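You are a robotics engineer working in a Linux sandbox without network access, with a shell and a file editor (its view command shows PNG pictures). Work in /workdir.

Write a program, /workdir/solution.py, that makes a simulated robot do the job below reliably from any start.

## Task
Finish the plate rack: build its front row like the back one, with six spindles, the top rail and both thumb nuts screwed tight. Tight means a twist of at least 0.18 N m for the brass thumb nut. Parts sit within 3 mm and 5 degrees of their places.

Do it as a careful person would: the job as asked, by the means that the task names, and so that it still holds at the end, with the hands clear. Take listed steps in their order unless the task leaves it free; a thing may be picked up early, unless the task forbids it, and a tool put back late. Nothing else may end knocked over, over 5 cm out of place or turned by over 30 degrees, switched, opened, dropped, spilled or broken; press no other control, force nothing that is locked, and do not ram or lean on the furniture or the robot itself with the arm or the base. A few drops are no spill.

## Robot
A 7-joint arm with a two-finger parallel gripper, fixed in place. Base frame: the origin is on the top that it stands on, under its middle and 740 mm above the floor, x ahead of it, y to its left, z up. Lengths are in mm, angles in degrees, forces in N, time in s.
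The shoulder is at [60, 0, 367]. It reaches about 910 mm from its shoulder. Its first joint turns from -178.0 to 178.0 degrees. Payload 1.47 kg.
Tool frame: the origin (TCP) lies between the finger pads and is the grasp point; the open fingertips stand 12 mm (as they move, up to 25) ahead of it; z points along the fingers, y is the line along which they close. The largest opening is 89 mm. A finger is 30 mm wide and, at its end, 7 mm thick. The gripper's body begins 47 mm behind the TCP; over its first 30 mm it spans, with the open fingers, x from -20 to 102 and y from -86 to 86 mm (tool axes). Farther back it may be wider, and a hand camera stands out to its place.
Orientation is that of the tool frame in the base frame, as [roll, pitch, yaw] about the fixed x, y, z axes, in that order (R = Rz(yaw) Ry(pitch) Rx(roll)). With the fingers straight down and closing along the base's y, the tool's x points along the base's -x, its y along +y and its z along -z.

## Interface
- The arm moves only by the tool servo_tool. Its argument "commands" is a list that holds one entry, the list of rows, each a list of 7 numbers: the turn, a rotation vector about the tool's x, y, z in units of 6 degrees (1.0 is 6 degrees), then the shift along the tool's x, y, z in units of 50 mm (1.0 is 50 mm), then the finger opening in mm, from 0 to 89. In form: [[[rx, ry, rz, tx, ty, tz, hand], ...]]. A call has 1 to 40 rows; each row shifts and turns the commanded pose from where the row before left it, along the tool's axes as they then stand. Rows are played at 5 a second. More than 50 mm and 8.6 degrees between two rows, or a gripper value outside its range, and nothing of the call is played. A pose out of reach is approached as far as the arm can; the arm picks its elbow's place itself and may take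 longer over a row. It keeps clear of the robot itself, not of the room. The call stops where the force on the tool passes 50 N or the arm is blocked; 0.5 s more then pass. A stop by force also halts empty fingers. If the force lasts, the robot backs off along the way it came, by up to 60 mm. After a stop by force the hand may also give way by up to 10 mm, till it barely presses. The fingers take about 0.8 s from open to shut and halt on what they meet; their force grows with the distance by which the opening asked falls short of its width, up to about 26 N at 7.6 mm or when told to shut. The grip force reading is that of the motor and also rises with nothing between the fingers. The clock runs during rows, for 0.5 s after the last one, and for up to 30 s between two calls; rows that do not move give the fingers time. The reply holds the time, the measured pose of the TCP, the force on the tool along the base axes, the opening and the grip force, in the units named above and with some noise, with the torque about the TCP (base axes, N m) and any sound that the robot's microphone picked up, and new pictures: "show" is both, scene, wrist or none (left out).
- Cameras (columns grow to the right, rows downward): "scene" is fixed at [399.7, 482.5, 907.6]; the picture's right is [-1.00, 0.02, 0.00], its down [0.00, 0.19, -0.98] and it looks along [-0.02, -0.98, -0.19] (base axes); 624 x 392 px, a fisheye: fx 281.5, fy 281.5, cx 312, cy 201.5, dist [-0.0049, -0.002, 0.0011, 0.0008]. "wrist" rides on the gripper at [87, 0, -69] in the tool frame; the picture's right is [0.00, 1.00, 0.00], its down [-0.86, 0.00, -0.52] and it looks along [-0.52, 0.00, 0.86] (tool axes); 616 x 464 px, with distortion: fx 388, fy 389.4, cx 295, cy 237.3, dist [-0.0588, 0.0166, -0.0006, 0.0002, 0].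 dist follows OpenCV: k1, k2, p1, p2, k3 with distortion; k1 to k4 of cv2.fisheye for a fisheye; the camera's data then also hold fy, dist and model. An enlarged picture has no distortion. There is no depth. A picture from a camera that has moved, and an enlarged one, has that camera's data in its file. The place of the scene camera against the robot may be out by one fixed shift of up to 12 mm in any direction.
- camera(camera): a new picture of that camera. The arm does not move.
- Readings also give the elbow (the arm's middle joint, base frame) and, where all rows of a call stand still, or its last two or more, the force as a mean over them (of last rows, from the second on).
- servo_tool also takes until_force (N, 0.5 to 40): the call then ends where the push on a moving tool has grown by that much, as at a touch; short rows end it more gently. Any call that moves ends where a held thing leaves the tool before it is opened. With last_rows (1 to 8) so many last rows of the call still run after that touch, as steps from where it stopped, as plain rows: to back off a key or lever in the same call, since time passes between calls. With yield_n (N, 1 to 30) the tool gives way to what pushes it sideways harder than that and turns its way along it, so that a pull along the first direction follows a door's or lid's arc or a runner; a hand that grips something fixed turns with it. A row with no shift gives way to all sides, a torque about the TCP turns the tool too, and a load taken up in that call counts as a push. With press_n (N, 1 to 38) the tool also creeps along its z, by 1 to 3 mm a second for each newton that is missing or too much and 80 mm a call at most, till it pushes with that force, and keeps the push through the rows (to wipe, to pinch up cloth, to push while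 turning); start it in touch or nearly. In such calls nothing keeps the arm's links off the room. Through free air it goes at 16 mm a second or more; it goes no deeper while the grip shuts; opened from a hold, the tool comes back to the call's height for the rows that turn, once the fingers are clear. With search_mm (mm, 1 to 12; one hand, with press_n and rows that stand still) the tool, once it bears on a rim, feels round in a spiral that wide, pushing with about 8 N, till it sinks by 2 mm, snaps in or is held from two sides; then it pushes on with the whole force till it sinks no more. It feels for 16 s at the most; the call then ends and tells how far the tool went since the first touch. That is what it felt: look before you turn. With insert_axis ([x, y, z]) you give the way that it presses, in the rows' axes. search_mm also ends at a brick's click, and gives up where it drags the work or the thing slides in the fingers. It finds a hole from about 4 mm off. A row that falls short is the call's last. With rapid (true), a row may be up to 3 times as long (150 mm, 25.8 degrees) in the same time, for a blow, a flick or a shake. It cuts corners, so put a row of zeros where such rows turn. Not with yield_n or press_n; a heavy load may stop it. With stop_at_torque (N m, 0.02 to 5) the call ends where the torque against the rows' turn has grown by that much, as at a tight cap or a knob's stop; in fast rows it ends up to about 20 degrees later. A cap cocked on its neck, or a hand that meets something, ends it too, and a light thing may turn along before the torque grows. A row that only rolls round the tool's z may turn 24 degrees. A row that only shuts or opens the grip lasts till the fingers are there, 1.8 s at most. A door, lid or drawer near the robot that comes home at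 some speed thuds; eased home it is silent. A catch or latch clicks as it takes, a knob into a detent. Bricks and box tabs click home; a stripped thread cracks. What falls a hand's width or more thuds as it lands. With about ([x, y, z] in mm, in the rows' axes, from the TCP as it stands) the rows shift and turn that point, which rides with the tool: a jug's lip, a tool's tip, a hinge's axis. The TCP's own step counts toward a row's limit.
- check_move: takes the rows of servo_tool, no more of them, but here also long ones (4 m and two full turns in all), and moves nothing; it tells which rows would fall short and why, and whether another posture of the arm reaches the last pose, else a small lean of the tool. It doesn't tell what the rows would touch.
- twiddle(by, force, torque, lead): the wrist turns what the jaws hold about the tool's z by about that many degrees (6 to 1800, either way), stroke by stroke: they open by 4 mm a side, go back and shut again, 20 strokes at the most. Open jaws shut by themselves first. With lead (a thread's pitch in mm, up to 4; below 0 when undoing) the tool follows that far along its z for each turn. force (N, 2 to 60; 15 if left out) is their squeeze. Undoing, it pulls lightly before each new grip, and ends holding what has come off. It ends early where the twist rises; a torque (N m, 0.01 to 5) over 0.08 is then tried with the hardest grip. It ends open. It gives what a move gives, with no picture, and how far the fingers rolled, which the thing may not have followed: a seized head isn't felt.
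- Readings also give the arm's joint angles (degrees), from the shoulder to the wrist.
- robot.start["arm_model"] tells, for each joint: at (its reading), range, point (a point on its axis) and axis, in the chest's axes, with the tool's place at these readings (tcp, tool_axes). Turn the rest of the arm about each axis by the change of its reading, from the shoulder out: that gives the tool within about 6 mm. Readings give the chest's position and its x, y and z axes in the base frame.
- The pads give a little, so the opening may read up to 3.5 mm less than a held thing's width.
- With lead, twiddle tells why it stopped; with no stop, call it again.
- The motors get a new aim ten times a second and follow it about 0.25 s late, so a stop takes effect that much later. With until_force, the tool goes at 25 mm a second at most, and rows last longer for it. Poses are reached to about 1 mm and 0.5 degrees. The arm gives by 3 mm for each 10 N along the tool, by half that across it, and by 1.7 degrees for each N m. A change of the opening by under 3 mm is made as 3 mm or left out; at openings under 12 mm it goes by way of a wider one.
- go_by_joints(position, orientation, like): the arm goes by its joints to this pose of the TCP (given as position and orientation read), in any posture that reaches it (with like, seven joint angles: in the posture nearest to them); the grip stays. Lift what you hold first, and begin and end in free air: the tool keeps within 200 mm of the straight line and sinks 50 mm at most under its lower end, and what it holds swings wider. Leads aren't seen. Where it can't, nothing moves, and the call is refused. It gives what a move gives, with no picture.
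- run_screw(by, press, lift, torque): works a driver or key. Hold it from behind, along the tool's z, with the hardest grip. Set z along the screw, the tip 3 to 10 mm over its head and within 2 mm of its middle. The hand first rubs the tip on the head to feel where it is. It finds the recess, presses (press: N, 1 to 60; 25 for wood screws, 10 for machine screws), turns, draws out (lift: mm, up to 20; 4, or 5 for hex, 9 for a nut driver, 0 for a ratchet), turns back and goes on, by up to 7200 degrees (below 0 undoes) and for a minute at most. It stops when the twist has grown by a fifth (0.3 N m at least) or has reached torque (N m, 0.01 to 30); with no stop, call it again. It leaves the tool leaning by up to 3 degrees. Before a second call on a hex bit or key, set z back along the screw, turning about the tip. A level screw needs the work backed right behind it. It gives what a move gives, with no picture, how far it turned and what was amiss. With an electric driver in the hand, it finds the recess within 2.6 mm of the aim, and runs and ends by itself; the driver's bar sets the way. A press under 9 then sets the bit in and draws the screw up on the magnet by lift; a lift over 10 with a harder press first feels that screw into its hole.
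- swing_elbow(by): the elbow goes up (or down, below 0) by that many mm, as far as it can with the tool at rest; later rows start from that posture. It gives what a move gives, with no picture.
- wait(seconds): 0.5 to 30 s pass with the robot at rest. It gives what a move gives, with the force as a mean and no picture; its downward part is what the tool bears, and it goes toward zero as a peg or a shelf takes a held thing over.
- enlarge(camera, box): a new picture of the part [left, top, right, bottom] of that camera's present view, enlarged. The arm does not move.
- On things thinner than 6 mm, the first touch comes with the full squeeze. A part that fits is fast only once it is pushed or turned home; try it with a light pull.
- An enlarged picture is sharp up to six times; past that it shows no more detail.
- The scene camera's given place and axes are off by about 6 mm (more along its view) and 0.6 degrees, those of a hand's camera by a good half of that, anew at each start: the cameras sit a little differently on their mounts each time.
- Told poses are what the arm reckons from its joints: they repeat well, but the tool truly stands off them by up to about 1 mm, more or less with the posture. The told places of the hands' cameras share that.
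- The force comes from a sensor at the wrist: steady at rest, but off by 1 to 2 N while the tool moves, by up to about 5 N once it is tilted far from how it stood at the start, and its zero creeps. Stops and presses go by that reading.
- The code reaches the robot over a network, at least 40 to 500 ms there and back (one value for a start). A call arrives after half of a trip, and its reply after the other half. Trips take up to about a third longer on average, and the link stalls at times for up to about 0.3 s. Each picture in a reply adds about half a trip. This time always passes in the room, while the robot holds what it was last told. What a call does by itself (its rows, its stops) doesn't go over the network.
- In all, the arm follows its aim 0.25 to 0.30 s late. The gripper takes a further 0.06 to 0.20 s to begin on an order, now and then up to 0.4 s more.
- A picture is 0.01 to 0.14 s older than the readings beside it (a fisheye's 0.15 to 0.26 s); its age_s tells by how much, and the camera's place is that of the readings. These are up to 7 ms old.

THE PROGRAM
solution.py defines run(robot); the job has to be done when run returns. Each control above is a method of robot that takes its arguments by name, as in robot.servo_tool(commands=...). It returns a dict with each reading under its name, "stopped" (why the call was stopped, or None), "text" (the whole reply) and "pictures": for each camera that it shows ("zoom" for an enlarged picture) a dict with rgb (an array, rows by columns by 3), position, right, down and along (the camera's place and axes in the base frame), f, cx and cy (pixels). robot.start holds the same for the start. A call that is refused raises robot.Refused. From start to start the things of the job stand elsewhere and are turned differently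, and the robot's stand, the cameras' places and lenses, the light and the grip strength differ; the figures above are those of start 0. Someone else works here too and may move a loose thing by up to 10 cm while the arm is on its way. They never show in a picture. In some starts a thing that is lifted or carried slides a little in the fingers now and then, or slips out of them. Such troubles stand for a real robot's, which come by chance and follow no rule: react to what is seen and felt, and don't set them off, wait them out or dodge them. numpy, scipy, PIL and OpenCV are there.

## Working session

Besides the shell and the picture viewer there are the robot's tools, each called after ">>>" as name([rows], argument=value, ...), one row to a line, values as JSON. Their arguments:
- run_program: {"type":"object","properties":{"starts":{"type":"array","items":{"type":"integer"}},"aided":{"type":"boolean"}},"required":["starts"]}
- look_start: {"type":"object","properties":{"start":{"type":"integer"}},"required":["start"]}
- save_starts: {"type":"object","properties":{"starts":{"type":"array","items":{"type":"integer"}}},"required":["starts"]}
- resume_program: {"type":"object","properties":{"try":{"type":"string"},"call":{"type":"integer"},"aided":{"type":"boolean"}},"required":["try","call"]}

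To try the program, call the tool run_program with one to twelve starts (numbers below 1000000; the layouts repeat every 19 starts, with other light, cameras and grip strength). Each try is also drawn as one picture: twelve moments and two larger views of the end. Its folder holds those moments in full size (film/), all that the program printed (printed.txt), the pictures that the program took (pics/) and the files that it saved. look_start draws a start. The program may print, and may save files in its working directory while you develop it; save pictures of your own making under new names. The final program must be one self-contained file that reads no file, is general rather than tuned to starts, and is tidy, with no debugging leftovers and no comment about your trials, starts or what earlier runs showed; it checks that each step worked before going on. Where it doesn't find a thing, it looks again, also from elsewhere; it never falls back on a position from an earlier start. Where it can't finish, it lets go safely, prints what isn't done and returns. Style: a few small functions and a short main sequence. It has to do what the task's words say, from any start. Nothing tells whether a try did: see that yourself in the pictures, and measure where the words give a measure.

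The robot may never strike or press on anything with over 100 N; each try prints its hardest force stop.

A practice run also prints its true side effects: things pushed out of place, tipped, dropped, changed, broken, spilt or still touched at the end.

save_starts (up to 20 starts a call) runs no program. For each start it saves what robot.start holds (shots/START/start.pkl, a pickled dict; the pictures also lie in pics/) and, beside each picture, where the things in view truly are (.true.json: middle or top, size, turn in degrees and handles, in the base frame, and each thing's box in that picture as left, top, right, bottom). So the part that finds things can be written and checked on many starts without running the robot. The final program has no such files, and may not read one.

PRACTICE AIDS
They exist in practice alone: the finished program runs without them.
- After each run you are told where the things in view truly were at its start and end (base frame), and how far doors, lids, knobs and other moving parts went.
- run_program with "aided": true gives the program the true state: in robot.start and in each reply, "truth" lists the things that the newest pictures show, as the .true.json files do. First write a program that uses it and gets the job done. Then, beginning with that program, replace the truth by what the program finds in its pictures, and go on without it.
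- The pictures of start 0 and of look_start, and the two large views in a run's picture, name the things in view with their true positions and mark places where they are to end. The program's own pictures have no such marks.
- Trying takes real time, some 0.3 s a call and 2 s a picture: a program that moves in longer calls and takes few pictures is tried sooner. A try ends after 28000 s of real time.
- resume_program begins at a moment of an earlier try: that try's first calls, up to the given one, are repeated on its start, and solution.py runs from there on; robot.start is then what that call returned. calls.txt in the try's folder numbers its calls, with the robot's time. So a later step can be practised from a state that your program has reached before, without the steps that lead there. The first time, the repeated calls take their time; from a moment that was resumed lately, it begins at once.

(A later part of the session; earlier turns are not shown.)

```bash
cd /workdir; cp dev/final_v14.py solution.py; cat src/a_head.py src/d_arm.py
```

```text
"""Finish the plate rack: six spindles, the top rail and two thumb nuts.

Everything is found with the hand camera. The rack's holes and dowel ends locate the rack and
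calibrate that camera. Each part is measured just before it is taken and again in the fingers
just before it is fitted. Poses are 4 x 4 matrices in the base frame; mm and degrees throughout.
"""
from contextlib import suppress
from itertools import combinations, product

import cv2
import numpy as np
from scipy import ndimage
from scipy.optimize import least_squares
from scipy.spatial import cKDTree
from scipy.spatial.transform import Rotation

# The kit. The rack's frame has x along the rows, y towards the finished row, z up from the mat.
ROW = np.arange(-105.0, 106.0, 42.0)
FRONT, BACK, POST = -60.0, 60.0, 147.0
BASE_TOP, HOLE_FLOOR, RAIL_TOP, STUD_TIP = 22.0, 4.0, 178.0, 191.0
HOLES = np.array([[x, FRONT, BASE_TOP - 0.5] for x in ROW])
DOWELS = np.array([[x, BACK, RAIL_TOP] for x in ROW])
SPINDLE_LENGTH, RAIL_HEIGHT, NUT_HEIGHT = 172.0, 18.0, 16.0
TABLE, HOLDER_TOP, RAIL_REST = -14.0, 24.0, 10.0
NUT_LEAD_IN, KNURL, THREAD_PITCH = 7.0, 10.5, 1.0
TIGHT_TORQUE, FINAL_TORQUE = 0.2, 0.34
ATTEMPTS = 10  # for each step; one that ends in a slip counts as a third
CLEAR = 245.0  # height of the TCP at which the empty hand passes over the whole kit

# The robot.
SHOULDER = np.array([60.0, 0.0, 367.0])
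UPPER_ARM, FOREARM, FOREARM_KINK, WRIST_OFFSET, HAND_LENGTH = 297.7, 351.2, 12.75, 76.0, 247.0
PLINTH = (0.0, 47.0, 0.0), (260.0, 315.0, 100.0)
FULL_SPAN = 630.0  # from the shoulder to the wrist, with a little to spare
FINGERTIP = 25.2
CAMERA_TILT = 31.0
UP = np.array([0.0, 0.0, 1.0])


class Trouble(Exception):
    """A step did not work as it should."""


class Slip(Trouble):
    """The fingers have lost their part."""


# ---------------------------------------------------------------- geometry

def pose(position=(0, 0, 0), turn=(0, 0, 0)):
    """A pose from a position and a rotation vector."""
    T = np.eye(4)
    T[:3, :3] = Rotation.from_rotvec(np.radians(turn)).as_matrix()
    T[:3, 3] = position
    return T


def upright(position, yaw):
    return pose(position, (0, 0, yaw))


def pointing_down(position, yaw, lean=0.0, roll=0.0):
    """A tool pose with its x towards yaw and the fingers swung that way by lean, and sideways by roll."""
    return upright(position, yaw) @ pose(turn=(180 + roll, 0, 0)) @ pose(turn=(0, lean, 0))


def along(point, direction):
    """A pose at a point with its z along a direction and its y level."""
    return upright(point, heading(direction)) @ pose(turn=(0, 90 - elevation(direction), 0))


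def raised(T, height):
    return pose(UP * height) @ T


def backed(T, distance):
    return T @ pose((0, 0, -distance))


def inverse(T):
    return np.linalg.inv(T)


def apply(T, points):
    return np.asarray(points, float) @ T[:3, :3].T + T[:3, 3]


def turn_of(T):
    return np.degrees(Rotation.from_matrix(T[:3, :3]).as_rotvec())


def heading(vector):
    return np.degrees(np.arctan2(vector[..., 1], vector[..., 0]))


def elevation(vector):
    return np.degrees(np.arctan2(vector[2], np.hypot(*vector[:2])))


def bearing(point):
    return heading(point - SHOULDER)


def radius(point):
    return np.hypot(*(point - SHOULDER)[:2])


def polar(distance, angle, z):
    return apply(upright((*SHOULDER[:2], z), angle), (distance, 0, 0))


def wrapped(angle):
    return (angle + 180) % 360 - 180


def unit(vector):
    return vector / np.maximum(np.linalg.norm(vector, axis=-1, keepdims=True), 1e-9)


def dot(a, b):
    return np.einsum("...i,...i", a, b)[..., None]


def angle_about(axis, a, b):
    return np.degrees(np.arctan2(dot(np.cross(a, b), axis), dot(a, b)))[..., 0]


def distance(a, b):
    return np.linalg.norm((a - b)[:3, 3])


def in_world(poses, points):
    """Points of a body at each of a stack of its poses."""
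    return points @ np.swapaxes(poses[..., :3, :3], -1, -2) + poses[..., None, :3, 3]


# ---------------------------------------------------------------- the arm

def yaw_of(tool):
    return heading(tool[:3, 1]) + 90


def twist_of(tool, near=0.0):
    """Roughly the angle of the arm's last joint at a pose."""
    return near + wrapped(bearing(tool[:3, 3]) - yaw_of(tool) - near)


def route(a, b, step, twist=0.0):
    """Poses from a to b that swing round the robot and keep its reach and its last joint within range."""
    start, end = (np.array([radius(T[:3, 3]), bearing(T[:3, 3]), T[2, 3], 0.0]) for T in (a, b))
    end[3] = end[1] - start[1] - twist_of(b) + twist_of(a, twist)
    tilt = turn_of(inverse(upright((0, 0, 0), end[3]) @ a) @ b)
    length = np.linalg.norm((end - start) * (1, np.radians(max(start[0], end[0])), 1, 0))
    count = int(max(length / step, (abs(end[3]) + np.linalg.norm(tilt)) / 8)) + 1
    level = pose(-a[:3, 3]) @ a
    poses = [upright(polar(*place[:3]), place[3]) @ level @ pose(turn=tilt * share)
             for share in np.arange(count + 1) / count for place in [start + share * (end - start)]]
    spans = stretch(np.array(poses))[0]
    limit = max(spans[0], spans[-1], FULL_SPAN) + 4
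    return [within_reach(T) if span > limit else T for T, span in zip(poses[1:], spans[1:])]


def camera_pose(picture):
    T = pose(picture["position"])
    T[:3, :3] = Rotation.from_matrix(np.column_stack([picture[k] for k in ("right", "down", "along")])).as_matrix()
    return T


class Arm:
    """The robot's controls in terms of poses; aim is the pose that its motors are told to hold.

    Of a part in the fingers, load is the kind, held the pose in the tool's frame and origin where
    it came from; pattern is what a spindle's top last looked like, and slid whether it has moved."""

    def __init__(self, robot):
        self.robot, self.reading = robot, robot.start
        self.aim, self.opening = self.tool, 89.0
        self.mount = inverse(self.tool) @ camera_pose(robot.start["pictures"]["wrist"])
        self.correction = np.eye(4)
        self.load = self.held = self.origin = self.pattern = self.slid = None

    @property
    def tool(self):
        T = pose(self.reading["position"])
        T[:3, :3] = Rotation.from_euler("xyz", self.reading["orientation"], degrees=True).as_matrix()
        return T

    @property
    def part(self):
        return self.tool @ self.held

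    def bringing(self, part):
        """The tool pose that brings the held part to a pose."""
        return part @ inverse(self.held)

    def rows(self, poses):
        steps = [inverse(a) @ b for a, b in zip([self.aim, *poses], poses)]
        return [[float(x) for x in (*turn_of(s) / 6, *s[:3, 3] / 50, self.opening)] for s in steps]

    def path(self, goals, step):
        poses = route(self.aim, goals[0], step, self.reading["joint angles"][6])
        return poses + [T for a, b in zip(goals, goals[1:]) for T in route(a, b, step)]

    def can_reach(self, goals):
        poses = self.path(goals, 8)
        sparse = poses[:-12][::-(len(poses) // 28 + 1)][::-1] + poses[-12:]
        return "would fall short" not in self.robot.check_move(commands=[self.rows(sparse)])

    def play(self, poses, **options):
        """Runs through the poses; returns why the robot stopped early, or None."""
        for first in range(0, len(poses), 40):
            batch = poses[first:first + 40]
            self.reading = self.robot.servo_tool(commands=[self.rows(batch)], **options)
            stopped = self.reading["stopped"] or next((k for k in self.reading if "out of reach" in k), None)
            self.aim = self.tool if stopped else batch[-1]
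            if "left the tool" in (stopped or "") or (self.opening == 0 and self.reading["opening"] < 5):
                self.load = None
                raise Slip("the fingers are empty")
            if stopped:
                return stopped
        return None

    def move(self, *goals, step=40, **options):
        """A move through free air, which ends at rest."""
        stopped = self.play(self.path(goals, step) + [goals[-1]] * 2, **options)
        if stopped:
            raise Trouble(f"the arm was stopped: {stopped}")
        error = inverse(self.aim) @ self.tool
        if np.linalg.norm(error[:3, 3]) > 1.8 or np.linalg.norm(turn_of(error)) > 0.8:
            self.aim = self.tool

    def creep(self, *goals):
        """A slow move close to the kit, which gives up at a touch."""
        self.move(*goals, step=8, until_force=10)

    def place(self, goal, point=(0, 0, 0)):
        """A short move that is corrected until a point of the tool stands right over its goal."""
        self.move(goal, step=15)
        for _ in range(4):
            error = apply(goal, point) - apply(self.tool, point)
            if np.hypot(*error[:2]) < 0.4:
                break
            self.move(pose(error) @ self.aim)

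    def lift(self, z):
        """Takes the held part straight to a height."""
        self.move(raised(self.aim, z - (self.aim @ self.held)[2, 3]), step=12)

    def feel_down(self, depth, force, step):
        """Goes straight down (up, if depth is below 0) until it meets something; tells whether it did."""
        return bool(self.play(self.path([raised(self.aim, -depth)], step), until_force=force))

    def grip(self, opening):
        self.opening = opening
        self.play([self.aim] * 2)

    def release(self):
        self.load = None
        self.grip(min(self.reading["opening"] + 14, 89))

    def screw(self, angle, torque):
        """Turns what lies between the fingers; tells whether it reached the torque, and how far they rolled."""
        self.reading = self.robot.twiddle(by=angle, lead=THREAD_PITCH, torque=torque)
        self.aim, self.opening = self.tool, self.reading["opening"]
        return "rose to the torque" in (self.reading["stopped"] or ""), float(self.reading["fingers rolled"])

    def level_elbow(self):
        """Brings the elbow up. A shoulder that has swung right round is first turned back, well above the kit."""
        if abs(self.reading["joint angles"][2]) > 90:
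            goal, high = self.aim, within_reach(raised(self.aim, 130))
            self.play(self.path([high], 40) + [high] * 2)
            like = [bearing(goal[:3, 3]), 0, 0, self.reading["joint angles"][3], *posture(self.tool)[2]]
            with suppress(self.robot.Refused):
                self.reading = self.robot.go_by_joints(like=[float(angle) for angle in like],
                                                       **{k: self.reading[k] for k in ("position", "orientation")})
            self.aim = self.tool
            self.move(goal)
        if abs(self.reading["joint angles"][2]) > 20:
            self.reading = self.robot.swing_elbow(by=300)

    def view(self, picture, opening=np.inf):
        told = camera_pose(picture)
        told[:3, 3] = (self.tool @ self.mount)[:3, 3]
        return View(picture, told, self.correction, opening)

    def look(self):
        return self.view(self.robot.camera(camera="wrist")["pictures"]["wrist"], self.reading["opening"])

    def zoom(self, point, size):
        """An enlarged picture, size mm wide, of a point that is in view."""
        lens = View(self.robot.start["pictures"]["wrist"], self.tool @ self.mount, self.correction)
        half = np.array([0.5, 0.375]) * np.clip(size * lens.scale(point), 104, 500)
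        middle = np.clip(lens.project(point), half, lens.light.shape[::-1] - half)
        box = [int(x) for x in (*middle - half, *middle + half)]
        return self.view(self.robot.enlarge(camera="wrist", box=box)["pictures"]["zoom"])
```

```bash
cd /workdir; cat src/e_plan.py
```

```text
# ---------------------------------------------------------------- what is in the way

def box(frame, size):
    """The middle and the half size of a box that stands on a frame."""
    return frame @ pose(UP * size[2] / 2), np.array(size) / 2


class Kit:
    """What is known of the kit. Fitted parts are in the rack's frame, all else in the base frame.

    loose parts are ready to be taken, fallen ones are not, and suspect is where one may have gone.
    surveyed is where the rack stood when the board was measured. Of the present step, tried are the grasps,
    retries the attempts that failed, and misses the searches since a part was last found."""

    def __init__(self, rack):
        self.rack = self.board = self.surveyed = self.suspect = rack
        self.holders, self.loose, self.fallen, self.tried = [], [], [], []
        self.retries, self.misses, self.wound = 0, 0, 0.0
        self.fitted = [(Spindle, pose((x, BACK, HOLE_FLOOR))) for x in ROW]
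        self.fitted += [(Rail, pose((0, BACK, RAIL_TOP - RAIL_HEIGHT)))]
        self.fitted += [(Nut, pose((x, BACK, RAIL_TOP))) for x in (-POST, POST)]

    def parts(self, kind):
        return [T for k, T in self.loose if k is kind]

    def known(self, kind):
        return self.parts(kind) + [self.rack @ T for k, T in self.fitted if k is kind]

    def lacks(self, kind):
        return len(self.known(kind)) < 2 * kind.count

    def forget(self, part):
        self.loose = [(kind, T) for kind, T in self.loose if T is not part]

    def boxes(self):
        rack = [((0, 0, 0), (340, 170, BASE_TOP))]
        rack += [((x, y, 0), size) for x in (-POST, POST) for y in (FRONT, BACK)
                 for size in ((22, 22, RAIL_TOP - RAIL_HEIGHT), (6, 6, STUD_TIP))]
        board = [((0, 0, TABLE - 99), (3000, 3000, 99)), ((0, -35, TABLE), (600, 320, -TABLE))]
        board += [((x, -35, 0), (8, 320, 12)) for x in (-297, 297)]
        board += [((x, -155, 0), (10, 48, RAIL_REST)) for x in (-84, 84)]
        return ([box(self.rack @ pose(place), size) for place, size in rack]
                + [box(self.board @ pose(place), size) for place, size in board]
                + [box(self.rack @ T, kind.size) for kind, T in self.fitted]
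                + [box(T, kind.size) for kind, T in self.loose + self.fallen + [(Holder, T) for T in self.holders]])


def hand_balls(opening):
    """The hand as balls: x, y, z, radius, and the room that each should have."""
    profile = ((12.5, 3.5, 21.7, 3.5), (12.5, 3.5, 14, 3.5), (7, 11, 10.5, 3), (9.5, 6.5, 2, 6.5),
               (9.5, 6.5, -10, 6.5), (9, 9, -22, 7), (6, 17, -35, 10))
    fingers = [(share * x, side * (opening / 2 + y), z, r, 3)
               for x, y, z, r in profile for side in (-1, 1) for share in (-1, -0.3, 0.3, 1)]
    body = ([(0, side * (opening / 2 + y), z, 14) for side in (-1, 1) for y in (12, 37) for z in (-50, -68, -85)]
            + [(0, y, z, 32) for y in (-22, 22) for z in (-77, -100, -130)]
            + [(x, 0, z, 21) for x in (50, 87) for z in (-78, -92)]
            + [(-42, 0, z, 18) for z in (-95, -120)] + [(0, 0, z, 48) for z in (-170, -210, -247)])
    return np.array(fingers + [(*ball, 20) for ball in body])


def crowding(centres, radii, room, boxes):
    """A cost for each set of balls: 0 with room to spare, 10 where one touches a box."""
    worst = 0.0
    for middle, half in boxes:
        outside = np.maximum(abs((centres - middle[:3, 3]) @ middle[:3, :3]) - half, 0)
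        gaps = np.sqrt(dot(outside, outside))[..., 0] - radii
        worst = np.maximum(worst, np.max(1 - gaps / room, -1))
    return 10 * worst ** 4


def is_inside(point, margin, boxes):
    return bool(crowding(point[None], 0, margin, boxes) > 0)


def touches(kit, kind, parts, reach):
    """Whether a part's core comes within reach of the kit or the table at any of these poses."""
    core = np.outer(np.linspace(-0.5, 0.5, 40), np.subtract(kind.size, min(kind.size)))
    return crowding(in_world(middle_of(kind, parts), core), 0, reach, kit.boxes()).max() > 0


# ---------------------------------------------------------------- choosing poses

def posture(tools):
    """The wrist, the elbow and the last three joint angles at tool poses, with the elbow up."""
    fingers = tools[..., :3, 2]
    hub = tools[..., :3, 3] - HAND_LENGTH * fingers
    forearm = ahead = unit((tools[..., :3, 3] - SHOULDER) * (1, 1, 0))
    for _ in range(5):
        wrist = hub - WRIST_OFFSET * unit(forearm - fingers * dot(forearm, fingers))
        reach = wrist - SHOULDER
        out, span = unit(reach * (1, 1, 0)) * np.sign(dot(reach, ahead)), np.sqrt(dot(reach, reach))
        corner = np.arccos(np.clip((FOREARM ** 2 + span ** 2 - UPPER_ARM ** 2) / (2 * FOREARM * span), -1, 1))
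        slope = np.arctan2(reach[..., 2:], dot(reach, out)) - corner
        direct, forearm = (out * np.cos(a) + UP * np.sin(a) for a in (slope, slope - np.radians(FOREARM_KINK)))
    hinge = unit(np.cross(forearm, fingers))
    angles = (angle_about(forearm, np.cross(UP, out), hinge), angle_about(hinge, forearm, fingers),
              angle_about(fingers, hinge, -tools[..., :3, 1]))
    return wrist, wrist - FOREARM * direct, angles


def stretch(tools):
    """The wrist's distance from the shoulder, and how much of that is towards the TCP."""
    reach = posture(tools)[0] - SHOULDER
    return np.linalg.norm(reach, axis=-1), dot(reach, unit((tools[..., :3, 3] - SHOULDER) * (1, 1, 0)))[..., 0]


def within_reach(tool):
    """The pose, shifted towards the robot or away from it as far as the arm's reach asks."""
    for _ in range(5):
        span, ahead = stretch(tool)
        shift = max(np.clip(span, 200, FULL_SPAN) - span, 40 - ahead)
        tool = pose(shift * unit((tool[:3, 3] - SHOULDER) * (1, 1, 0))) @ tool
    return tool


def strain(tools):
    """A cost that grows near the limits of the arm."""
    (span, ahead), (roll, bend, twist) = stretch(tools), posture(tools)[2]
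    limits = [(span - 605) / 25, (230 - span) / 45, (50 - ahead) / 25, (35 - bend) / 18, (bend - 145) / 18,
              (abs(roll) - 110) / 30, (abs(twist) - 110) / 30]
    return np.sum(np.maximum(limits, 0) ** 4, 0) + 0.2 * (twist / 100) ** 2


def awkwardness(tools, kit, opening):
    """The strain, and a cost for an arm that comes near the kit or low down beside the board."""
    wrist, elbow, _ = posture(tools)
    balls = np.vstack([hand_balls(opening), [(0, 0, 0, 50, 20)] * 8])
    centres = in_world(tools, balls[:, :3])
    centres[..., -8:, :] = np.linspace(wrist, elbow, 8, axis=-2)
    local = apply(inverse(kit.board), centres)
    beyond = np.linalg.norm(np.maximum(abs(local[..., :2] - (0, -35)) - (300, 160), 0), axis=-1) + balls[:, 3] / 2
    exposed = np.max(np.minimum(beyond, 200 - local[..., 2] + balls[:, 3]), -1)
    plinth = crowding(centres, balls[:, 3], 25, [box(pose(PLINTH[0]), PLINTH[1])]) / 2
    repeats = sum(np.max(abs(centres - apply(T, balls[:, :3]))[..., :-8, :], (-1, -2)) < 30 for T in kit.tried)
    return (strain(tools) + crowding(centres, *balls[:, 3:].T, kit.boxes()) + plinth + 12 * repeats
            + (np.maximum(exposed, 0) / 90) ** 4)


def viewpoint(arm, target, away, twist=0.0, slant=0.0):
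    """An easy tool pose from which the camera looks down at a point, about slant off the vertical."""
    options = []
    for extra in range(-32, 33, 8):
        tool = pointing_down((0, 0, 0), bearing(target) - twist, CAMERA_TILT + slant + extra)
        camera = tool @ arm.mount
        wanted = pose(target - away * camera[:3, 2] - camera[:3, 3]) @ tool
        tool = within_reach(wanted)
        options.append((strain(tool) + (extra / 24) ** 2 + (distance(tool, wanted) / 60) ** 2, tool))
    return min(options, key=lambda option: option[0])[1]


def turned(T, turns):
    return np.array([T @ upright((0, 0, 0), turn) for turn in turns])


def grasps_on(kind, part):
    return turned(part, kind.symmetry)[:, None] @ kind.grips


def overhead(kit, tool):
    """A pose behind the tool, high enough to pass over the kit."""
    return within_reach(backed(tool, min(tool[2, 3] - kit.rack[2, 3] - CLEAR, 0) / tool[2, 2]))


def column(kit, tool, extra=0.0):
    """Poses above a tool pose, up to where the hand, and what hangs below it, clears the kit.

    They lead straight up or, if the hand would catch on that way, back along it."""
    top, balls = kit.rack[2, 3] + CLEAR + 60 * (1 + tool[2, 2]) + extra, hand_balls(33)
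    for slant in (tool[:3, 2] * (1, 1, 0) / min(tool[2, 2], -0.7) * share for share in (0, 1)):
        way = [within_reach(pose(UP * height + slant * max(height - 25, 0)) @ tool)
               for height in np.linspace(0, max(top - tool[2, 3], 0), 9)[1:]]
        if crowding(in_world(np.array(way), balls[:, :3]), *balls[:, 3:].T, kit.boxes()).max() < 9:
            break
    return way[1::2]


def hand_crowding(arm, kit, goals):
    """The crowding of the hand at each step of the way through these poses."""
    balls = hand_balls(arm.opening)
    return crowding(in_world(np.array(arm.path(goals, 10)), balls[:, :3]), *balls[:, 3:].T, kit.boxes())


def passable(arm, kit, goals, margin=0):
    """Whether the hand clears the kit on its way through these poses, and the robot's body by a margin."""
    inwards = unit((PLINTH[0] - goals[-1][:3, 3]) * (1, 1, 0))
    return (hand_crowding(arm, kit, goals).max() < 9
            and all(arm.can_reach([pose(shift * inwards) @ T for T in goals]) for shift in {0, margin}))


def way_up(arm, kit):
    """Poses that take the hand clear of the kit: straight up, back along itself, or after a step aside."""
    ways = [column(kit, arm.aim)]
    if arm.aim[2, 2] < -0.5:
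        ways += [[T, overhead(kit, T)] for T in (raised(arm.aim, height) for height in (60, 25, 0))]
    aside = pose(20 * np.sign(450 - radius(arm.aim[:3, 3])) * unit(arm.aim[:3, 3] * (1, 1, 0))) @ arm.aim
    ways = [way for way in ways if arm.can_reach(way)] or [[aside, *column(kit, aside)]]
    return min(ways, key=lambda way: max(hand_crowding(arm, kit, way).sum(), 5))


def choose_grasp(arm, kit, kind, part, goal):
    """The reachable grasp with the most room and a clear sight of the part that suits its goal, or None."""
    arm.grip(kind.opening)
    grips, grasps = np.array(kind.grips), grasps_on(kind, part)
    hovers = raised(grasps, kind.hover)
    later = awkwardness(raised(turned(goal, kind.put_turns)[:, None] @ grips, 20), kit, kind.opening).min(0)
    sight = np.linspace((hovers @ arm.mount)[..., :3, 3], apply(part, UP * kind.size[2]), 16, axis=-2)
    skew = 3 * (1 + grips[:, 2, 2]) + 8 * abs(grips[:, 2, 1]) + (grips[:, 0, 3] / 40) ** 2
    tips = grips[:, 2, 3] + FINGERTIP * grips[:, 2, 2]
    shallow = (tips - tips.min()) / 12 * (kind is Rail)
    closing = np.maximum(awkwardness(grasps, kit, kind.opening), awkwardness(grasps, kit, kind.size[1]))
    cost = (closing + awkwardness(hovers, kit, kind.opening) + later + skew
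            + crowding(sight[..., :-2, :], 0, 10, kit.boxes()) / 3 + shallow).ravel()
    best = np.argsort(cost)[:min(120, np.sum(cost < 25))]
    for _, k, margin in sorted((cost[k] - 1.5 * margin, k, margin) for k in best for margin in (4, 0)):
        grasp, hover = grasps.reshape(-1, 4, 4)[k], hovers.reshape(-1, 4, 4)[k]
        if passable(arm, kit, [overhead(kit, hover), hover, grasp], margin):
            log('option', kind.name, np.sum(cost < cost[k]), round(cost[k], 2), 'margin', margin, 'r', radius(grasp[:3, 3]).round(), 'lean', np.degrees(np.arcsin(grasp[2, 0])).round(), 'roll', np.degrees(np.arcsin(grasp[2, 1])).round(), 'at', apply(inverse(part), apply(grasp, UP * FINGERTIP)).round(), 'span', stretch(grasp)[0].round(), np.round(posture(grasp)[2]))
            return grasp
    return None


def stand_off(kit, kind, goal):
    """Where a held part waits while it is measured: above its goal, or aside towards the rack's middle."""
    return goal @ pose(np.multiply(kind.stand_off, (1, np.sign(goal[:3, 1] @ kit.rack[:3, 1]), 1)))


def choose_put(arm, kit, goal):
    """The held part's goal, turned so that the hand has the most room there."""
    kind, goals = arm.load, turned(goal, arm.load.put_turns)
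    tools = arm.bringing(np.array([[T, stand_off(kit, kind, T)] for T in goals]))
    swing = abs(posture(tools[:, 0])[2][2] - arm.reading["joint angles"][6])
    return goals[np.argmin(awkwardness(tools, kit, kind.size[1]).sum(1) + swing / 500)]


def spindle_route(arm, kit, end):
    """Tool poses that carry an upright spindle to a pose: round the posts if the way is free, else over them."""
    start, held = arm.aim, arm.held
    x0, x1 = ((inverse(kit.rack) @ T @ held)[0, 3] for T in (start, end))
    balls = np.array([(*apply(held, UP * z), 6, 8) for z in np.linspace(6, SPINDLE_LENGTH - 6, 14)])

    def passing(x, y):
        return pose((apply(kit.rack, (x, y, 0)) - (end @ held)[:3, 3]) * (1, 1, 0)) @ end

    for lane in (0, FRONT - 48):
        goals = [passing(np.clip(x0, -195, 195), lane), passing(x1, lane), end]
        tools = np.array(arm.path(goals, 8))
        if max(crowding(in_world(tools, balls[:, :3]), 6, 8, kit.boxes()) + awkwardness(tools, kit, 12)) < 6:
            return goals
    rise = [kit.rack[2, 3] + RAIL_TOP + NUT_HEIGHT + 14 - (T @ held)[2, 3] for T in (start, end)]
    log('HIGH ROUTE')
    return [raised(start, rise[0]), within_reach(raised(end, rise[1])), raised(end, rise[1] / 2), end]


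def pinches(kind, part):
    """Ways to pinch a fallen part: its frames, the tool's poses, and how slight each hold is."""
    middle, ways = middle_of(kind, part), []
    for end in (1, -1) if kind is Spindle else (1,):
        base = middle if kind is Rail else along(middle[:3, 3], end * middle[:3, 2])
        frames = turned(base @ pose(-UP * kind.size[2] / 2), kind.symmetry)
        frames = frames[abs(frames[:, 2, 1]) < 0.75]
        for frame, (waist, cost), lean, skew in product(frames, kind.waists, range(-60, 61, 15), kind.rolls):
            roll = elevation(frame[:3, 1]) + skew
            tool = pointing_down(apply(frame, waist), heading(frame[:3, 1]) - 90, lean, roll)
            ways += [(frame, tool @ pose((side, 0, depth - FINGERTIP)),
                      (6 / depth) ** 2 + (side / 14) ** 2 + (roll / 25) ** 2 + abs(skew) / 10 + cost)
                     for side in (-10, 0, 10) for depth in (3, 4.5, 6, 8, 11, 15)]
    return [np.array(values) for values in zip(*ways)]


def nut_rests(kit, part):
    """Where a fallen nut may be set down: the place of its knurl, its tilt there, and a cost.

    It is righted by stages: onto its edge over the hole of a holder, then aslant or upright on the mat.
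    One that lies in a tight place may first have to go onto a holder much as it lies."""
    tilt_now, tops = 90 - elevation(part[:3, 2]), [raised(T, HOLDER_TOP) for T in kit.holders]
    on_edge = [(raised(T, 12), tilt, (tilt - 90) / 8) for T in tops for tilt in (90, 100, 110)]
    if tilt_now > 115:
        stages = on_edge
        detours = [(raised(T, NUT_HEIGHT - KNURL + (180 - tilt) / 5), tilt, (180 - tilt) / 8 + room_at(kit, T, 45))
                   for T in tops for tilt in (180, 165)]
    else:
        mat = [kit.board @ pose((x, -150, 0)) for x in (-250, -200, -140, 140, 200, 250)]
        stages = [(raised(T, KNURL + min(tilt / 10, 2.5)), tilt, tilt / 7 + room_at(kit, T, 12))
                  for T in mat if all(distance(T, other) > 40 for other in kit.parts(Nut))
                  for tilt in (0, 15, 27, 50, 60) if tilt <= max(tilt_now - 20, 15)]
        detours = on_edge
    if any(distance(raised(T, NUT_HEIGHT), part) < 20 for T in tops):
        return stages
    return stages + [(T, tilt, cost + 14) for T, tilt, cost in detours]


def spindle_rests(kit, part):
    """Where a fallen spindle may be set down, and a cost: in a free holder or, to get at it better, flat on the mat."""
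    flat = [kit.board @ pose((x, -113, 6), (0, side * 90, 0)) @ pose(-UP * SPINDLE_LENGTH / 2)
            for x in (-200, 200) for side in (-1, 1)]
    return ([(T, 0.0) for T in kit.holders if all(distance(T, other) > 20 for other in kit.parts(Spindle))]
            + [(T, 14.0) for T in flat if not touches(kit, Spindle, T, 5)
               and distance(middle_of(Spindle, T), middle_of(Spindle, part)) > 60])


def room_at(kit, place, lean):
    """How awkward it is at best to pinch a nut at a place with the hand leaning that much."""
    tools = turned(raised(place, 20), Nut.symmetry)[:, None] @ [pinch(0, 2, side * lean) for side in (-1, 1)]
    return awkwardness(tools, kit, Nut.opening).min()


def resting_places(kit, kind, part):
    """Poses in which to set a fallen part down, and a cost for each. The rail goes on its supports."""
    if kind is Spindle:
        options = [(T, np.eye(4), cost) for T, cost in spindle_rests(kit, part)]
    elif kind is Rail:
        options = [(kit.board @ pose((0, -155, RAIL_REST + abs(tilt) / 4)), pose(turn=(tilt, 0, 0)), abs(tilt) / 8)
                   for tilt in (0, 15, -15)]
    else:
        options = [(T, pose(turn=(0, side * tilt, 0)) @ pose(-UP * KNURL), cost)
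                   for T, tilt, cost in nut_rests(kit, part) for side in ((1, -1) if tilt % 180 else (1,))]
    return (np.concatenate([turned(T, kind.symmetry) @ tilted for T, tilted, _ in options]),
            np.repeat([cost + distance(T, part) / 200 for T, _, cost in options], len(kind.symmetry)))


def transfer(kit, kind, start, end):
    """Tool poses that take a held part up from one pose, turn it in free air and bring it down over another.

    A nut goes no higher than the hand needs."""
    if kind is Rail:
        return [raised(start, 30), raised(end, 30)]
    up, down = (column(kit, T, 0.8 * kind.size[2]) for T in (start, end))
    for k in range(3 * (kind is Nut)):
        tools = raised(np.array(route(up[k], down[k], 10)), -25)
        if np.max(awkwardness(tools, kit, kind.size[1]) - strain(tools) / 2) < 3:
            log('low transfer', k)
            return up[:k + 1] + down[k::-1]
    return up + down[::-1]


def comes_through(kit, kind, held, goals):
    """Whether a part that is held so, once off its supports, passes these tool poses without catching on the kit."""
    tools = np.array([T for a, b in zip(goals, goals[1:]) for T in route(a, b, 6)][3:])
    return not touches(kit, kind, tools @ held, 4)


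def regrasps(kit, kind, part, opening):
    """Ways to regrasp a fallen part, easiest first: a cost, its frame, a grasp, a resting place, the tool there."""
    (frames, grasps, slight), (rests, rest_costs) = pinches(kind, part), resting_places(kit, kind, part)
    costs = slight + awkwardness(grasps, kit, opening)
    limit = np.clip(costs.min() + 5, 14, 22)
    easy, options = np.argsort(costs)[:np.sum(costs < limit)], []
    easy = easy[::len(easy) // 400 + 1]
    for k in easy:
        puts = rests @ inverse(between_pads(inverse(grasps[k]) @ frames[k], kind))
        able = np.flatnonzero((puts[:, 2, 2] < 0.05) & (strain(puts) < 10))
        stride = len(able) * len(easy) // 50000 + 1
        able = able[k % stride::stride]
        efforts = zip(costs[k] + awkwardness(puts[able], kit, opening), able)
        best = sorted((effort + rest_costs[j], j) for effort, j in efforts if effort < limit + 5)[:3]
        options += [(cost, frames[k], grasps[k], rests[j], puts[j]) for cost, j in best]
    log('regrasp options', len(easy), len(options))
    return sorted(options, key=lambda option: option[0])


def choose_regrasp(arm, kit, kind, part):
    """For a fallen part: its frame, poses from a grasp on it to where the hand can rise, and where to leave it.

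    If the hand can nowhere rise straight up with it, it may first step aside."""
    options = regrasps(kit, kind, part, arm.opening)
    steps = [apply(upright(UP * height, heading(part[:3, 2]) + turn), (length, 0, 0))
             for length, height in ((60, 20), (60, 35), (130, 35)) for turn in range(0, 360, 45)]
    tries = [*product(options[:200], [UP * 20]), *product(options[::len(options) // 30 + 1], steps)]
    for (_, frame, grasp, rest, put), step in tries:
        lead = [grasp, raised(grasp, step[2]), pose(step) @ grasp]
        down, way = (lead + column(kit, lead[-1]))[::-1], lead + transfer(kit, kind, lead[-1], put)
        if (comes_through(kit, kind, inverse(put) @ rest, way)
                and passable(arm, kit, [*down, *way[1:], put]) and passable(arm, kit, down, 2)):
            log('regrasp', round(_, 1), 'step', (inverse(kit.rack)[:3, :3] @ step).round(), 'leans', [round(float(np.degrees(np.arctan2(T[2, 0], -T[2, 2])))) for T in (grasp, put)], 'roll', np.degrees(np.arcsin(grasp[2, 1])).round(), 'tip at', apply(inverse(frame), apply(grasp, UP * FINGERTIP)), 'rest', apply(inverse(kit.rack), rest[:3, 3]), round(90 - elevation(rest[:3, 2])), np.round(posture(grasp)[2]), np.round(posture(put)[2]))
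            return frame, lead, rest
    raise Trouble(f"the fallen {kind.name} is out of reach")
```

```bash
cd /workdir; cat src/f_steps.py src/g_handling.py
```

```text
# ---------------------------------------------------------------- looking round

def look_from(arm, tool):
    arm.move(tool)
    arm.level_elbow()
    return arm.look()


def survey(arm, centre, away=380):
    """Three views of the surroundings of a point."""
    around = upright(centre, bearing(centre))
    return [look_from(arm, viewpoint(arm, apply(around, (x, y, 0)), away)) for x, y in ((-70, 0), (40, -85), (40, 85))]


def scan_for_rack(arm):
    arm.move(within_reach(raised(arm.aim, max(0, 500 - arm.aim[2, 3]))))
    start = np.clip(bearing(arm.aim[:3, 3]), -40, 40)
    for angle in start + np.array([0, -45, 45, -90, 90, 120, -120, 20, -20]):
        target = polar(480, angle, 60)
        for _ in range(3):
            rack, score = spot_rack(look_from(arm, viewpoint(arm, target, 560)))
            if score >= 10:
                return rack
            if score < 5 or not 200 < radius(rack[:3, 3]) < 800:
                break
            target = np.append(rack[:2, 3], 60)
    raise Trouble("the rack was not found")


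def calibrate_on(arm, rack, away):
    """Calibrates the camera on the rack from five sides and from over both its ends; returns the rack's pose.

    The marks are first told apart in each view by itself, and then by all views together."""
    views = [look_from(arm, viewpoint(arm, apply(rack, (0, -15, 100)), away, *side))
             for side in ((-100, 0), (-90, -20), (0, 0), (90, -20), (100, 0))]
    sightings = [sighting(view, seen) for view in views for seen, score in [spot_rack(view)] if score >= 5]
    if sum(len(marks) >= 6 for _, marks, _ in sightings) >= 3:
        correction, rack, _ = calibrate(sightings, arm.correction, rack, 30)
        views += survey(arm, apply(rack, (-170, -20, 60))) + survey(arm, apply(rack, (170, -20, 60)))
        for view in views:
            view.pose = view.told @ correction
        sightings = [sighting(view, rack) for view in views]
        correction, rack, misfit = calibrate(sightings, arm.correction, rack, 30)
        log('calib', [len(s[1]) for s in sightings], round(misfit, 2), correction[:3, 3], turn_of(correction))
        if misfit < 0.6 and sum(len(marks) >= 6 for _, marks, _ in sightings) >= 4:
            arm.correction = correction
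            return rack
    raise Trouble("the rack was not seen clearly")


def locate_rack(arm):
    for away in (340, 400, 290):
        try:
            return Kit(calibrate_on(arm, scan_for_rack(arm), away))
        except Trouble as trouble:
            print(f"Trouble: {trouble}.")
            arm.level_elbow()
    raise Trouble("the rack could not be measured")


def recheck_rack(arm, kit):
    """Measures the rack's place again and, if it has been shifted, that of the board as well."""
    arm.opening = 89
    for twist in (0, -60, 60):
        view = look_from(arm, viewpoint(arm, apply(kit.rack, (0, 20, RAIL_TOP)), 300, twist))
        seen, score = spot_rack(view)
        for rack in [kit.rack] + ([seen] if score >= 5 else []):
            if rack[:3, 0] @ kit.rack[:3, 0] < 0:
                rack = rack @ upright((0, 2 * BACK, 0), 180)
            marks = sighting(view, raised(rack, kit.rack[2, 3] - rack[2, 3]))
            log('recheck marks', len(marks[1]))
            if len(marks[1]) >= 5:
                _, rack, misfit = calibrate([marks], arm.correction, kit.rack, 0.001)
                log('recheck', len(marks[1]), round(misfit, 2), (inverse(kit.rack) @ rack)[:3, 3], turn_of(inverse(kit.rack) @ rack))
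                if misfit < 0.8:
                    kit.rack = rack
                    if any(distance(rack @ inverse(kit.surveyed) @ T, T) > 5 for T in kit.holders):
                        follow_board(arm, kit)
                    return
    raise Trouble("the rack was not found again")


def is_empty(views, mouth, size):
    """Whether any of the views shows a dark hole of radius size at a point."""
    return any(find_disc(view, mouth, size, -1, 3) is not None for view in views)


def survey_end(arm, kit, side):
    """A frame beside one end of the rack, views of it, and the holders that they show."""
    middle = kit.rack @ pose((side * 220, -40, 0))
    views = survey(arm, apply(middle, UP * 60))
    found = [T for T in find_level(views, middle, Holder) if np.all(abs((inverse(middle) @ T)[:2, 3]) < (65, 150))]
    return middle, views, found[:3]


def take_stock(arm, kit):
    """Finds the holders, the spindles in them, the rail and the nuts."""
    holders, loose, all_views = [], [], []
    for side in (-1, 1):
        middle, views, found = survey_end(arm, kit, side)
        holders += found
        loose += [(Spindle, T.copy()) for T in found if not is_empty(views, apply(T, UP * HOLDER_TOP), 7)]
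        loose += [(Nut, T) for T in find_level(views, middle, Nut)[:1]]
        all_views += views
    loose += [(Rail, T) for T in find_level(all_views, kit.rack @ pose((0, -100, RAIL_REST)), Rail)[:1]]
    log('stock', len(holders), [(k.name[:3], *apply(inverse(kit.rack), T[:3, 3]).round().tolist()) for k, T in loose])
    if len(holders) < 6:
        raise Trouble("the spindles' holders were not found")
    left, right = np.reshape([T[:3, 3] for T in holders], (2, 3, 3)).mean(1)
    kit.board = upright((*(left + right)[:2] / 2, kit.rack[2, 3]), heading(right - left)) @ pose((0, 5, 0))
    kit.holders, kit.loose, kit.surveyed = holders, loose, kit.rack


def follow_board(arm, kit):
    """Tells by the holders how far the board has moved, and with it the loose parts."""
    carried, kit.surveyed = kit.rack @ inverse(kit.surveyed), kit.rack
    seen = [T for side in (-1, 1) for T in survey_end(arm, kit, side)[2]]
    pairs = [(a[:3, 3], b[:3, 3]) for a in kit.holders for b in seen if distance(carried @ a, b) < 30]
    if len(pairs) < 3:
        raise Trouble("the spindles' holders were not found")
    old, new = np.swapaxes(pairs, 0, 1)
    turn = np.angle(np.vdot((old - old.mean(0)) @ (1, 1j, 0), new @ (1, 1j, 0)), deg=True)
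    moved = upright(new.mean(0), turn) @ pose(-old.mean(0))
    log('BOARD', len(pairs), (inverse(kit.board) @ moved @ kit.board)[:3, 3], round(turn, 2), np.abs(apply(moved, old) - new).max().round(1))
    kit.board, kit.holders = moved @ kit.board, [moved @ T for T in kit.holders]
    kit.loose = [(kind, moved @ T) for kind, T in kit.loose]
# ---------------------------------------------------------------- taking and placing

SHIFTS, FINE_SHIFTS = ([pose(p) for p in grid(*[np.arange(-9, 9.1, step)] * 2).reshape(-1, 3)] for step in (1.5, 0.3))
PROBES = [(0, 0), (0, 0), (1.2, 0), (-1.2, 0), (0, 0), (0, 1), (0, -1), (2.4, 0), (-2.4, 0), (0, 0), (4, 0), (-4, 0)]


def rise(arm, kit):
    arm.move(*way_up(arm, kit))


def between_pads(held, kind):
    """The pose that a part takes as the pads centre it and square it up."""
    pinched = np.array([0, 0, kind.size[2] - 9])
    squared = pose(apply(held, pinched) * (1, 0, 1), np.degrees(np.cross(held[:3, 1], (0, np.sign(held[1, 1]), 0))))
    return squared @ pose(-held[:3, 3]) @ held @ pose(-pinched)


def close_on(arm, kit, kind, part, grasp, extra=0.0):
    """Comes straight down to a grasp, or up to extra beyond it until the fingertips touch, and grips."""
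    arm.place(raised(grasp, min(kind.hover - 15, arm.aim[2, 3] - grasp[2, 3])))
    if arm.feel_down(arm.tool[2, 3] - grasp[2, 3] + extra, 5 if extra else 8, 2 if extra else 5):
        log('touched', arm.tool[2, 3] - grasp[2, 3])
        if arm.tool[2, 3] > grasp[2, 3] + 3:
            raise Trouble(f"the hand did not get down to the {kind.name}")
        arm.move(raised(arm.aim, 0.5))
    arm.grip(0)
    if abs(arm.reading["opening"] - kind.size[1]) > 3.5:
        raise Trouble(f"the fingers missed the {kind.name}")
    arm.load, arm.origin, arm.slid = kind, part, False
    arm.held = between_pads(inverse(arm.tool) @ part, kind)


def hover_over(arm, kit, kind, part, goal):
    """Brings the open hand over a part; returns the grasp that it then stands over."""
    grasp = choose_grasp(arm, kit, kind, part, goal)
    if grasp is None:
        raise Trouble(f"the {kind.name} is out of reach")
    kit.tried.append(grasp)
    arm.move(overhead(kit, raised(grasp, kind.hover)))
    arm.level_elbow()
    arm.creep(raised(grasp, kind.hover))
    return grasp


def take(arm, kit, kind, part, goal):
    """Measures a loose part from close by and grips it."""
    kit.forget(part)
    kit.suspect = part
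    grasp = hover_over(arm, kit, kind, part, goal)
    part = part @ upright((0, 0, 0), angle_about(part[:3, 2], part[:3, 1], -grasp[:3, 1]))
    shape = Spindle.above_base if kind is Spindle else kind.outline
    seen, support = refit([arm.look()], shape, part, part @ SHIFTS, (2, 2, 0.02, 0.2, 0.05, 1))
    log('hover', kind.name, round(support, 2), (inverse(part) @ seen)[:3, 3])
    if support < 0.35:
        raise Trouble(f"the {kind.name} is not where it was")
    close_on(arm, kit, kind, seen, seen @ inverse(part) @ grasp)


def see_gap(arm):
    return arm.zoom(apply(arm.tool, (3, 0, 0)), 75)


def see_length(arm):
    return arm.zoom(apply(arm.tool, UP * 115), 180)


def watch_spindle(arm):
    """A view of the finger gap; the held spindle is measured anew if it seems to have slid."""
    gap, before = see_gap(arm), arm.part
    changed = np.corrcoef(top_pattern(gap, before), arm.pattern)[0, 1] < 0.55
    slid = follow_top(gap, before) if changed else before
    if slid is not before:
        views = [gap, see_length(arm)]
        fits = [fit_outline(views, Spindle.outline, T, IN_HAND, 1.2) for T in (before, slid)]
        fits += [follow_tip(views, slid)]
        best = np.argmax([share + bonus for (_, share), bonus in zip(fits, (0.07, 0.05, 0))])
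        log('SLID', best, (inverse(before) @ slid)[:3, 3], np.round([f[1] * 100 for f in fits]), (inverse(before) @ fits[best][0])[:3, 3], truth_off(Spindle, fits[best][0]))
        if best:
            arm.held, arm.slid = inverse(arm.tool) @ fits[best][0], True
    arm.pattern = top_pattern(gap, arm.part)
    return gap


def feel_spindle(arm, kit):
    """Touches the base with the held spindle to learn how far it stands out, and looks for both its ends."""
    surface = kit.rack[2, 3] + BASE_TOP
    if arm.feel_down(arm.tool[2, 3] - surface - SPINDLE_LENGTH + 26, 4, 1.3):
        log('felt', round(surface - arm.part[2, 3], 1))
        arm.held = inverse(arm.tool) @ raised(arm.part, surface - arm.part[2, 3])
    arm.lift(surface + 14)
    views, moves = [see_gap(arm), see_length(arm)], slides(np.arange(-16, 16, 0.4), [0], [0])
    guess = arm.part @ moves[np.argmax(top_support(views[0], arm.part, moves))]
    fits = [fit_outline(views, Spindle.outline, arm.part, IN_HAND, 1.2)]
    fits += [follow_tip(views, T) for T in (guess, arm.part)]
    seen = max(fits, key=lambda fit: fit[1])[0]
    log('felt spindle', np.round([f[1] * 100 for f in fits]), (inverse(arm.part) @ guess)[0, 3].round(1), (inverse(arm.part) @ seen)[:3, 3], truth_off(Spindle, seen))
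    arm.held, arm.pattern, arm.slid = inverse(arm.tool) @ seen, top_pattern(views[0], seen), False


def measure_spindle(arm, kit, doubtful):
    """Measures the held spindle; by touch as well if it has slid, is in doubt or is not seen clearly."""
    gap = watch_spindle(arm)
    views = [gap, arm.zoom(arm.part[:3, 3], 70)]
    seen, share = fit_outline(views, Spindle.outline, arm.part, IN_HAND, 2.0)
    log('held spindle', round(share, 2), end_support(views[1], seen[None], 0), (inverse(arm.part) @ seen)[:3, 3], truth_off(Spindle, seen))
    if doubtful or arm.slid or share < 0.5 or end_support(views[1], seen[None], 0) < 0.12:
        return feel_spindle(arm, kit)
    arm.held, arm.pattern = inverse(arm.tool) @ seen, top_pattern(gap, seen)


def measure_held(arm, kit, doubtful):
    """Measures the part in the fingers. Its height there is taken as about known unless it has slid."""
    kind, guess = arm.load, arm.part
    if kind is Spindle:
        return measure_spindle(arm, kit, doubtful)
    views = [arm.zoom(apply(guess, UP * 10), 75) if kind is Nut else arm.look()]
    seen, share = refit(views, kind.outline, guess, arm.tool @ kind.slides @ arm.held, IN_HAND)
    if distance(seen, guess) < 3:
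        freedom = np.multiply(IN_HAND, (1, 1, 0.5 if kind is Nut else 0.02, 1, 1, 1))
        seen, share = fit_outline(views, kind.outline, guess, freedom)
    log('held', kind.name, round(share, 2), (inverse(guess) @ seen)[:3, 3], turn_of(inverse(guess) @ seen), truth_off(kind, seen))
    if share > 0.45:
        arm.held = inverse(arm.tool) @ seen


def measure_socket(arm, goal):
    """The goal, moved to where the camera shows its hole or stud."""
    if arm.load is Rail:
        return goal
    view, shape, places = arm.zoom(apply(goal, UP * arm.load.sink), 50), arm.load.socket, goal @ FINE_SHIFTS
    support = edge_support(view, places, shape(apply(inverse(goal), view.eye)), 0.3)
    seen, share = fit_outline([view], shape, places[np.argmax(support)], (3, 3, 0.01, 0.01, 0.01, 0.01), 1.0)
    log('socket', round(share, 2), (inverse(goal) @ seen)[:3, 3])
    return seen if share > 0.5 else goal


def lower_into(arm, goal, sink, slack=3.5):
    """Lowers the held part straight onto its goal; tells whether it went all the way."""
    arm.place(arm.bringing(raised(goal, sink + 4)), arm.held[:3, 3])
    short = sink + 4
    for force in arm.load.pushes:
        met = arm.feel_down(short + 1 + force, force, 1.3)
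        short = arm.part[2, 3] - goal[2, 3]
        log('lowered', arm.load.name, met, round(short, 1), arm.reading['ft_force'])
        if not slack - 0.5 < short < sink - force / 3:
            break
    return met and -3.5 < short < slack


def confirm(arm, kind, goal):
    """Backs off from a part that it has let go, and checks that it sits in its place."""
    arm.move(*[within_reach(raised(arm.aim, share * kind.hover)) for share in (0.5, 1)])
    top = UP * kind.size[2]
    view = arm.look() if kind is Rail else arm.zoom(apply(goal, top), 60)
    seen, share = refit([view], kind.outline, goal, goal @ SHIFTS, (2, 2, 0.3, 0.2, 0.2, 1))
    log('confirm', kind.name, round(share, 2), apply(seen, top) - apply(goal, top), truth_off(kind, seen))
    if share < 0.35 or np.linalg.norm(apply(seen, top) - apply(goal, top)) > 3.5:
        raise Trouble(f"the {kind.name} does not sit in its place")
    return seen


def seat(arm, kit, goal):
    """Brings the held part into its place from a pose nearby, feeling round it if it meets a rim."""
    kind = arm.load
    for attempt, probe in enumerate(PROBES):
        before = arm.held
        measure_held(arm, kit, attempt % 3 == 1)
        if distance(before, arm.held) < 5:
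            socket = measure_socket(arm, goal)
            if lower_into(arm, socket @ pose((*probe, 0)), kind.sink, kind.slack):
                arm.release()
                return confirm(arm, kind, socket)
        waiting = stand_off(kit, kind, goal)
        arm.lift(waiting[2, 3])
        arm.move(arm.bringing(waiting), step=12)
    raise Trouble(f"the {kind.name} does not go into its place")


def carry_spindle(arm, kit, place):
    """Carries a spindle to its hole, watching it on the way; returns its goal there."""
    arm.pattern = top_pattern(see_gap(arm), arm.part)
    for _ in range(8):
        goal = choose_put(arm, kit, place)
        waiting = stand_off(kit, Spindle, goal)
        arm.lift(waiting[2, 3])
        way, held = arm.path(spindle_route(arm, kit, arm.bringing(waiting)), 12), arm.held
        while way:
            watch_spindle(arm)
            if distance(held, arm.held) > 5:
                break
            count = 1 + sum(distance(T @ held, arm.aim @ held) < 35 for T in way[:12])
            arm.move(*way[:count], step=15)
            way = way[count:]
        else:
            return goal
    raise Trouble("the spindle keeps sliding")
```

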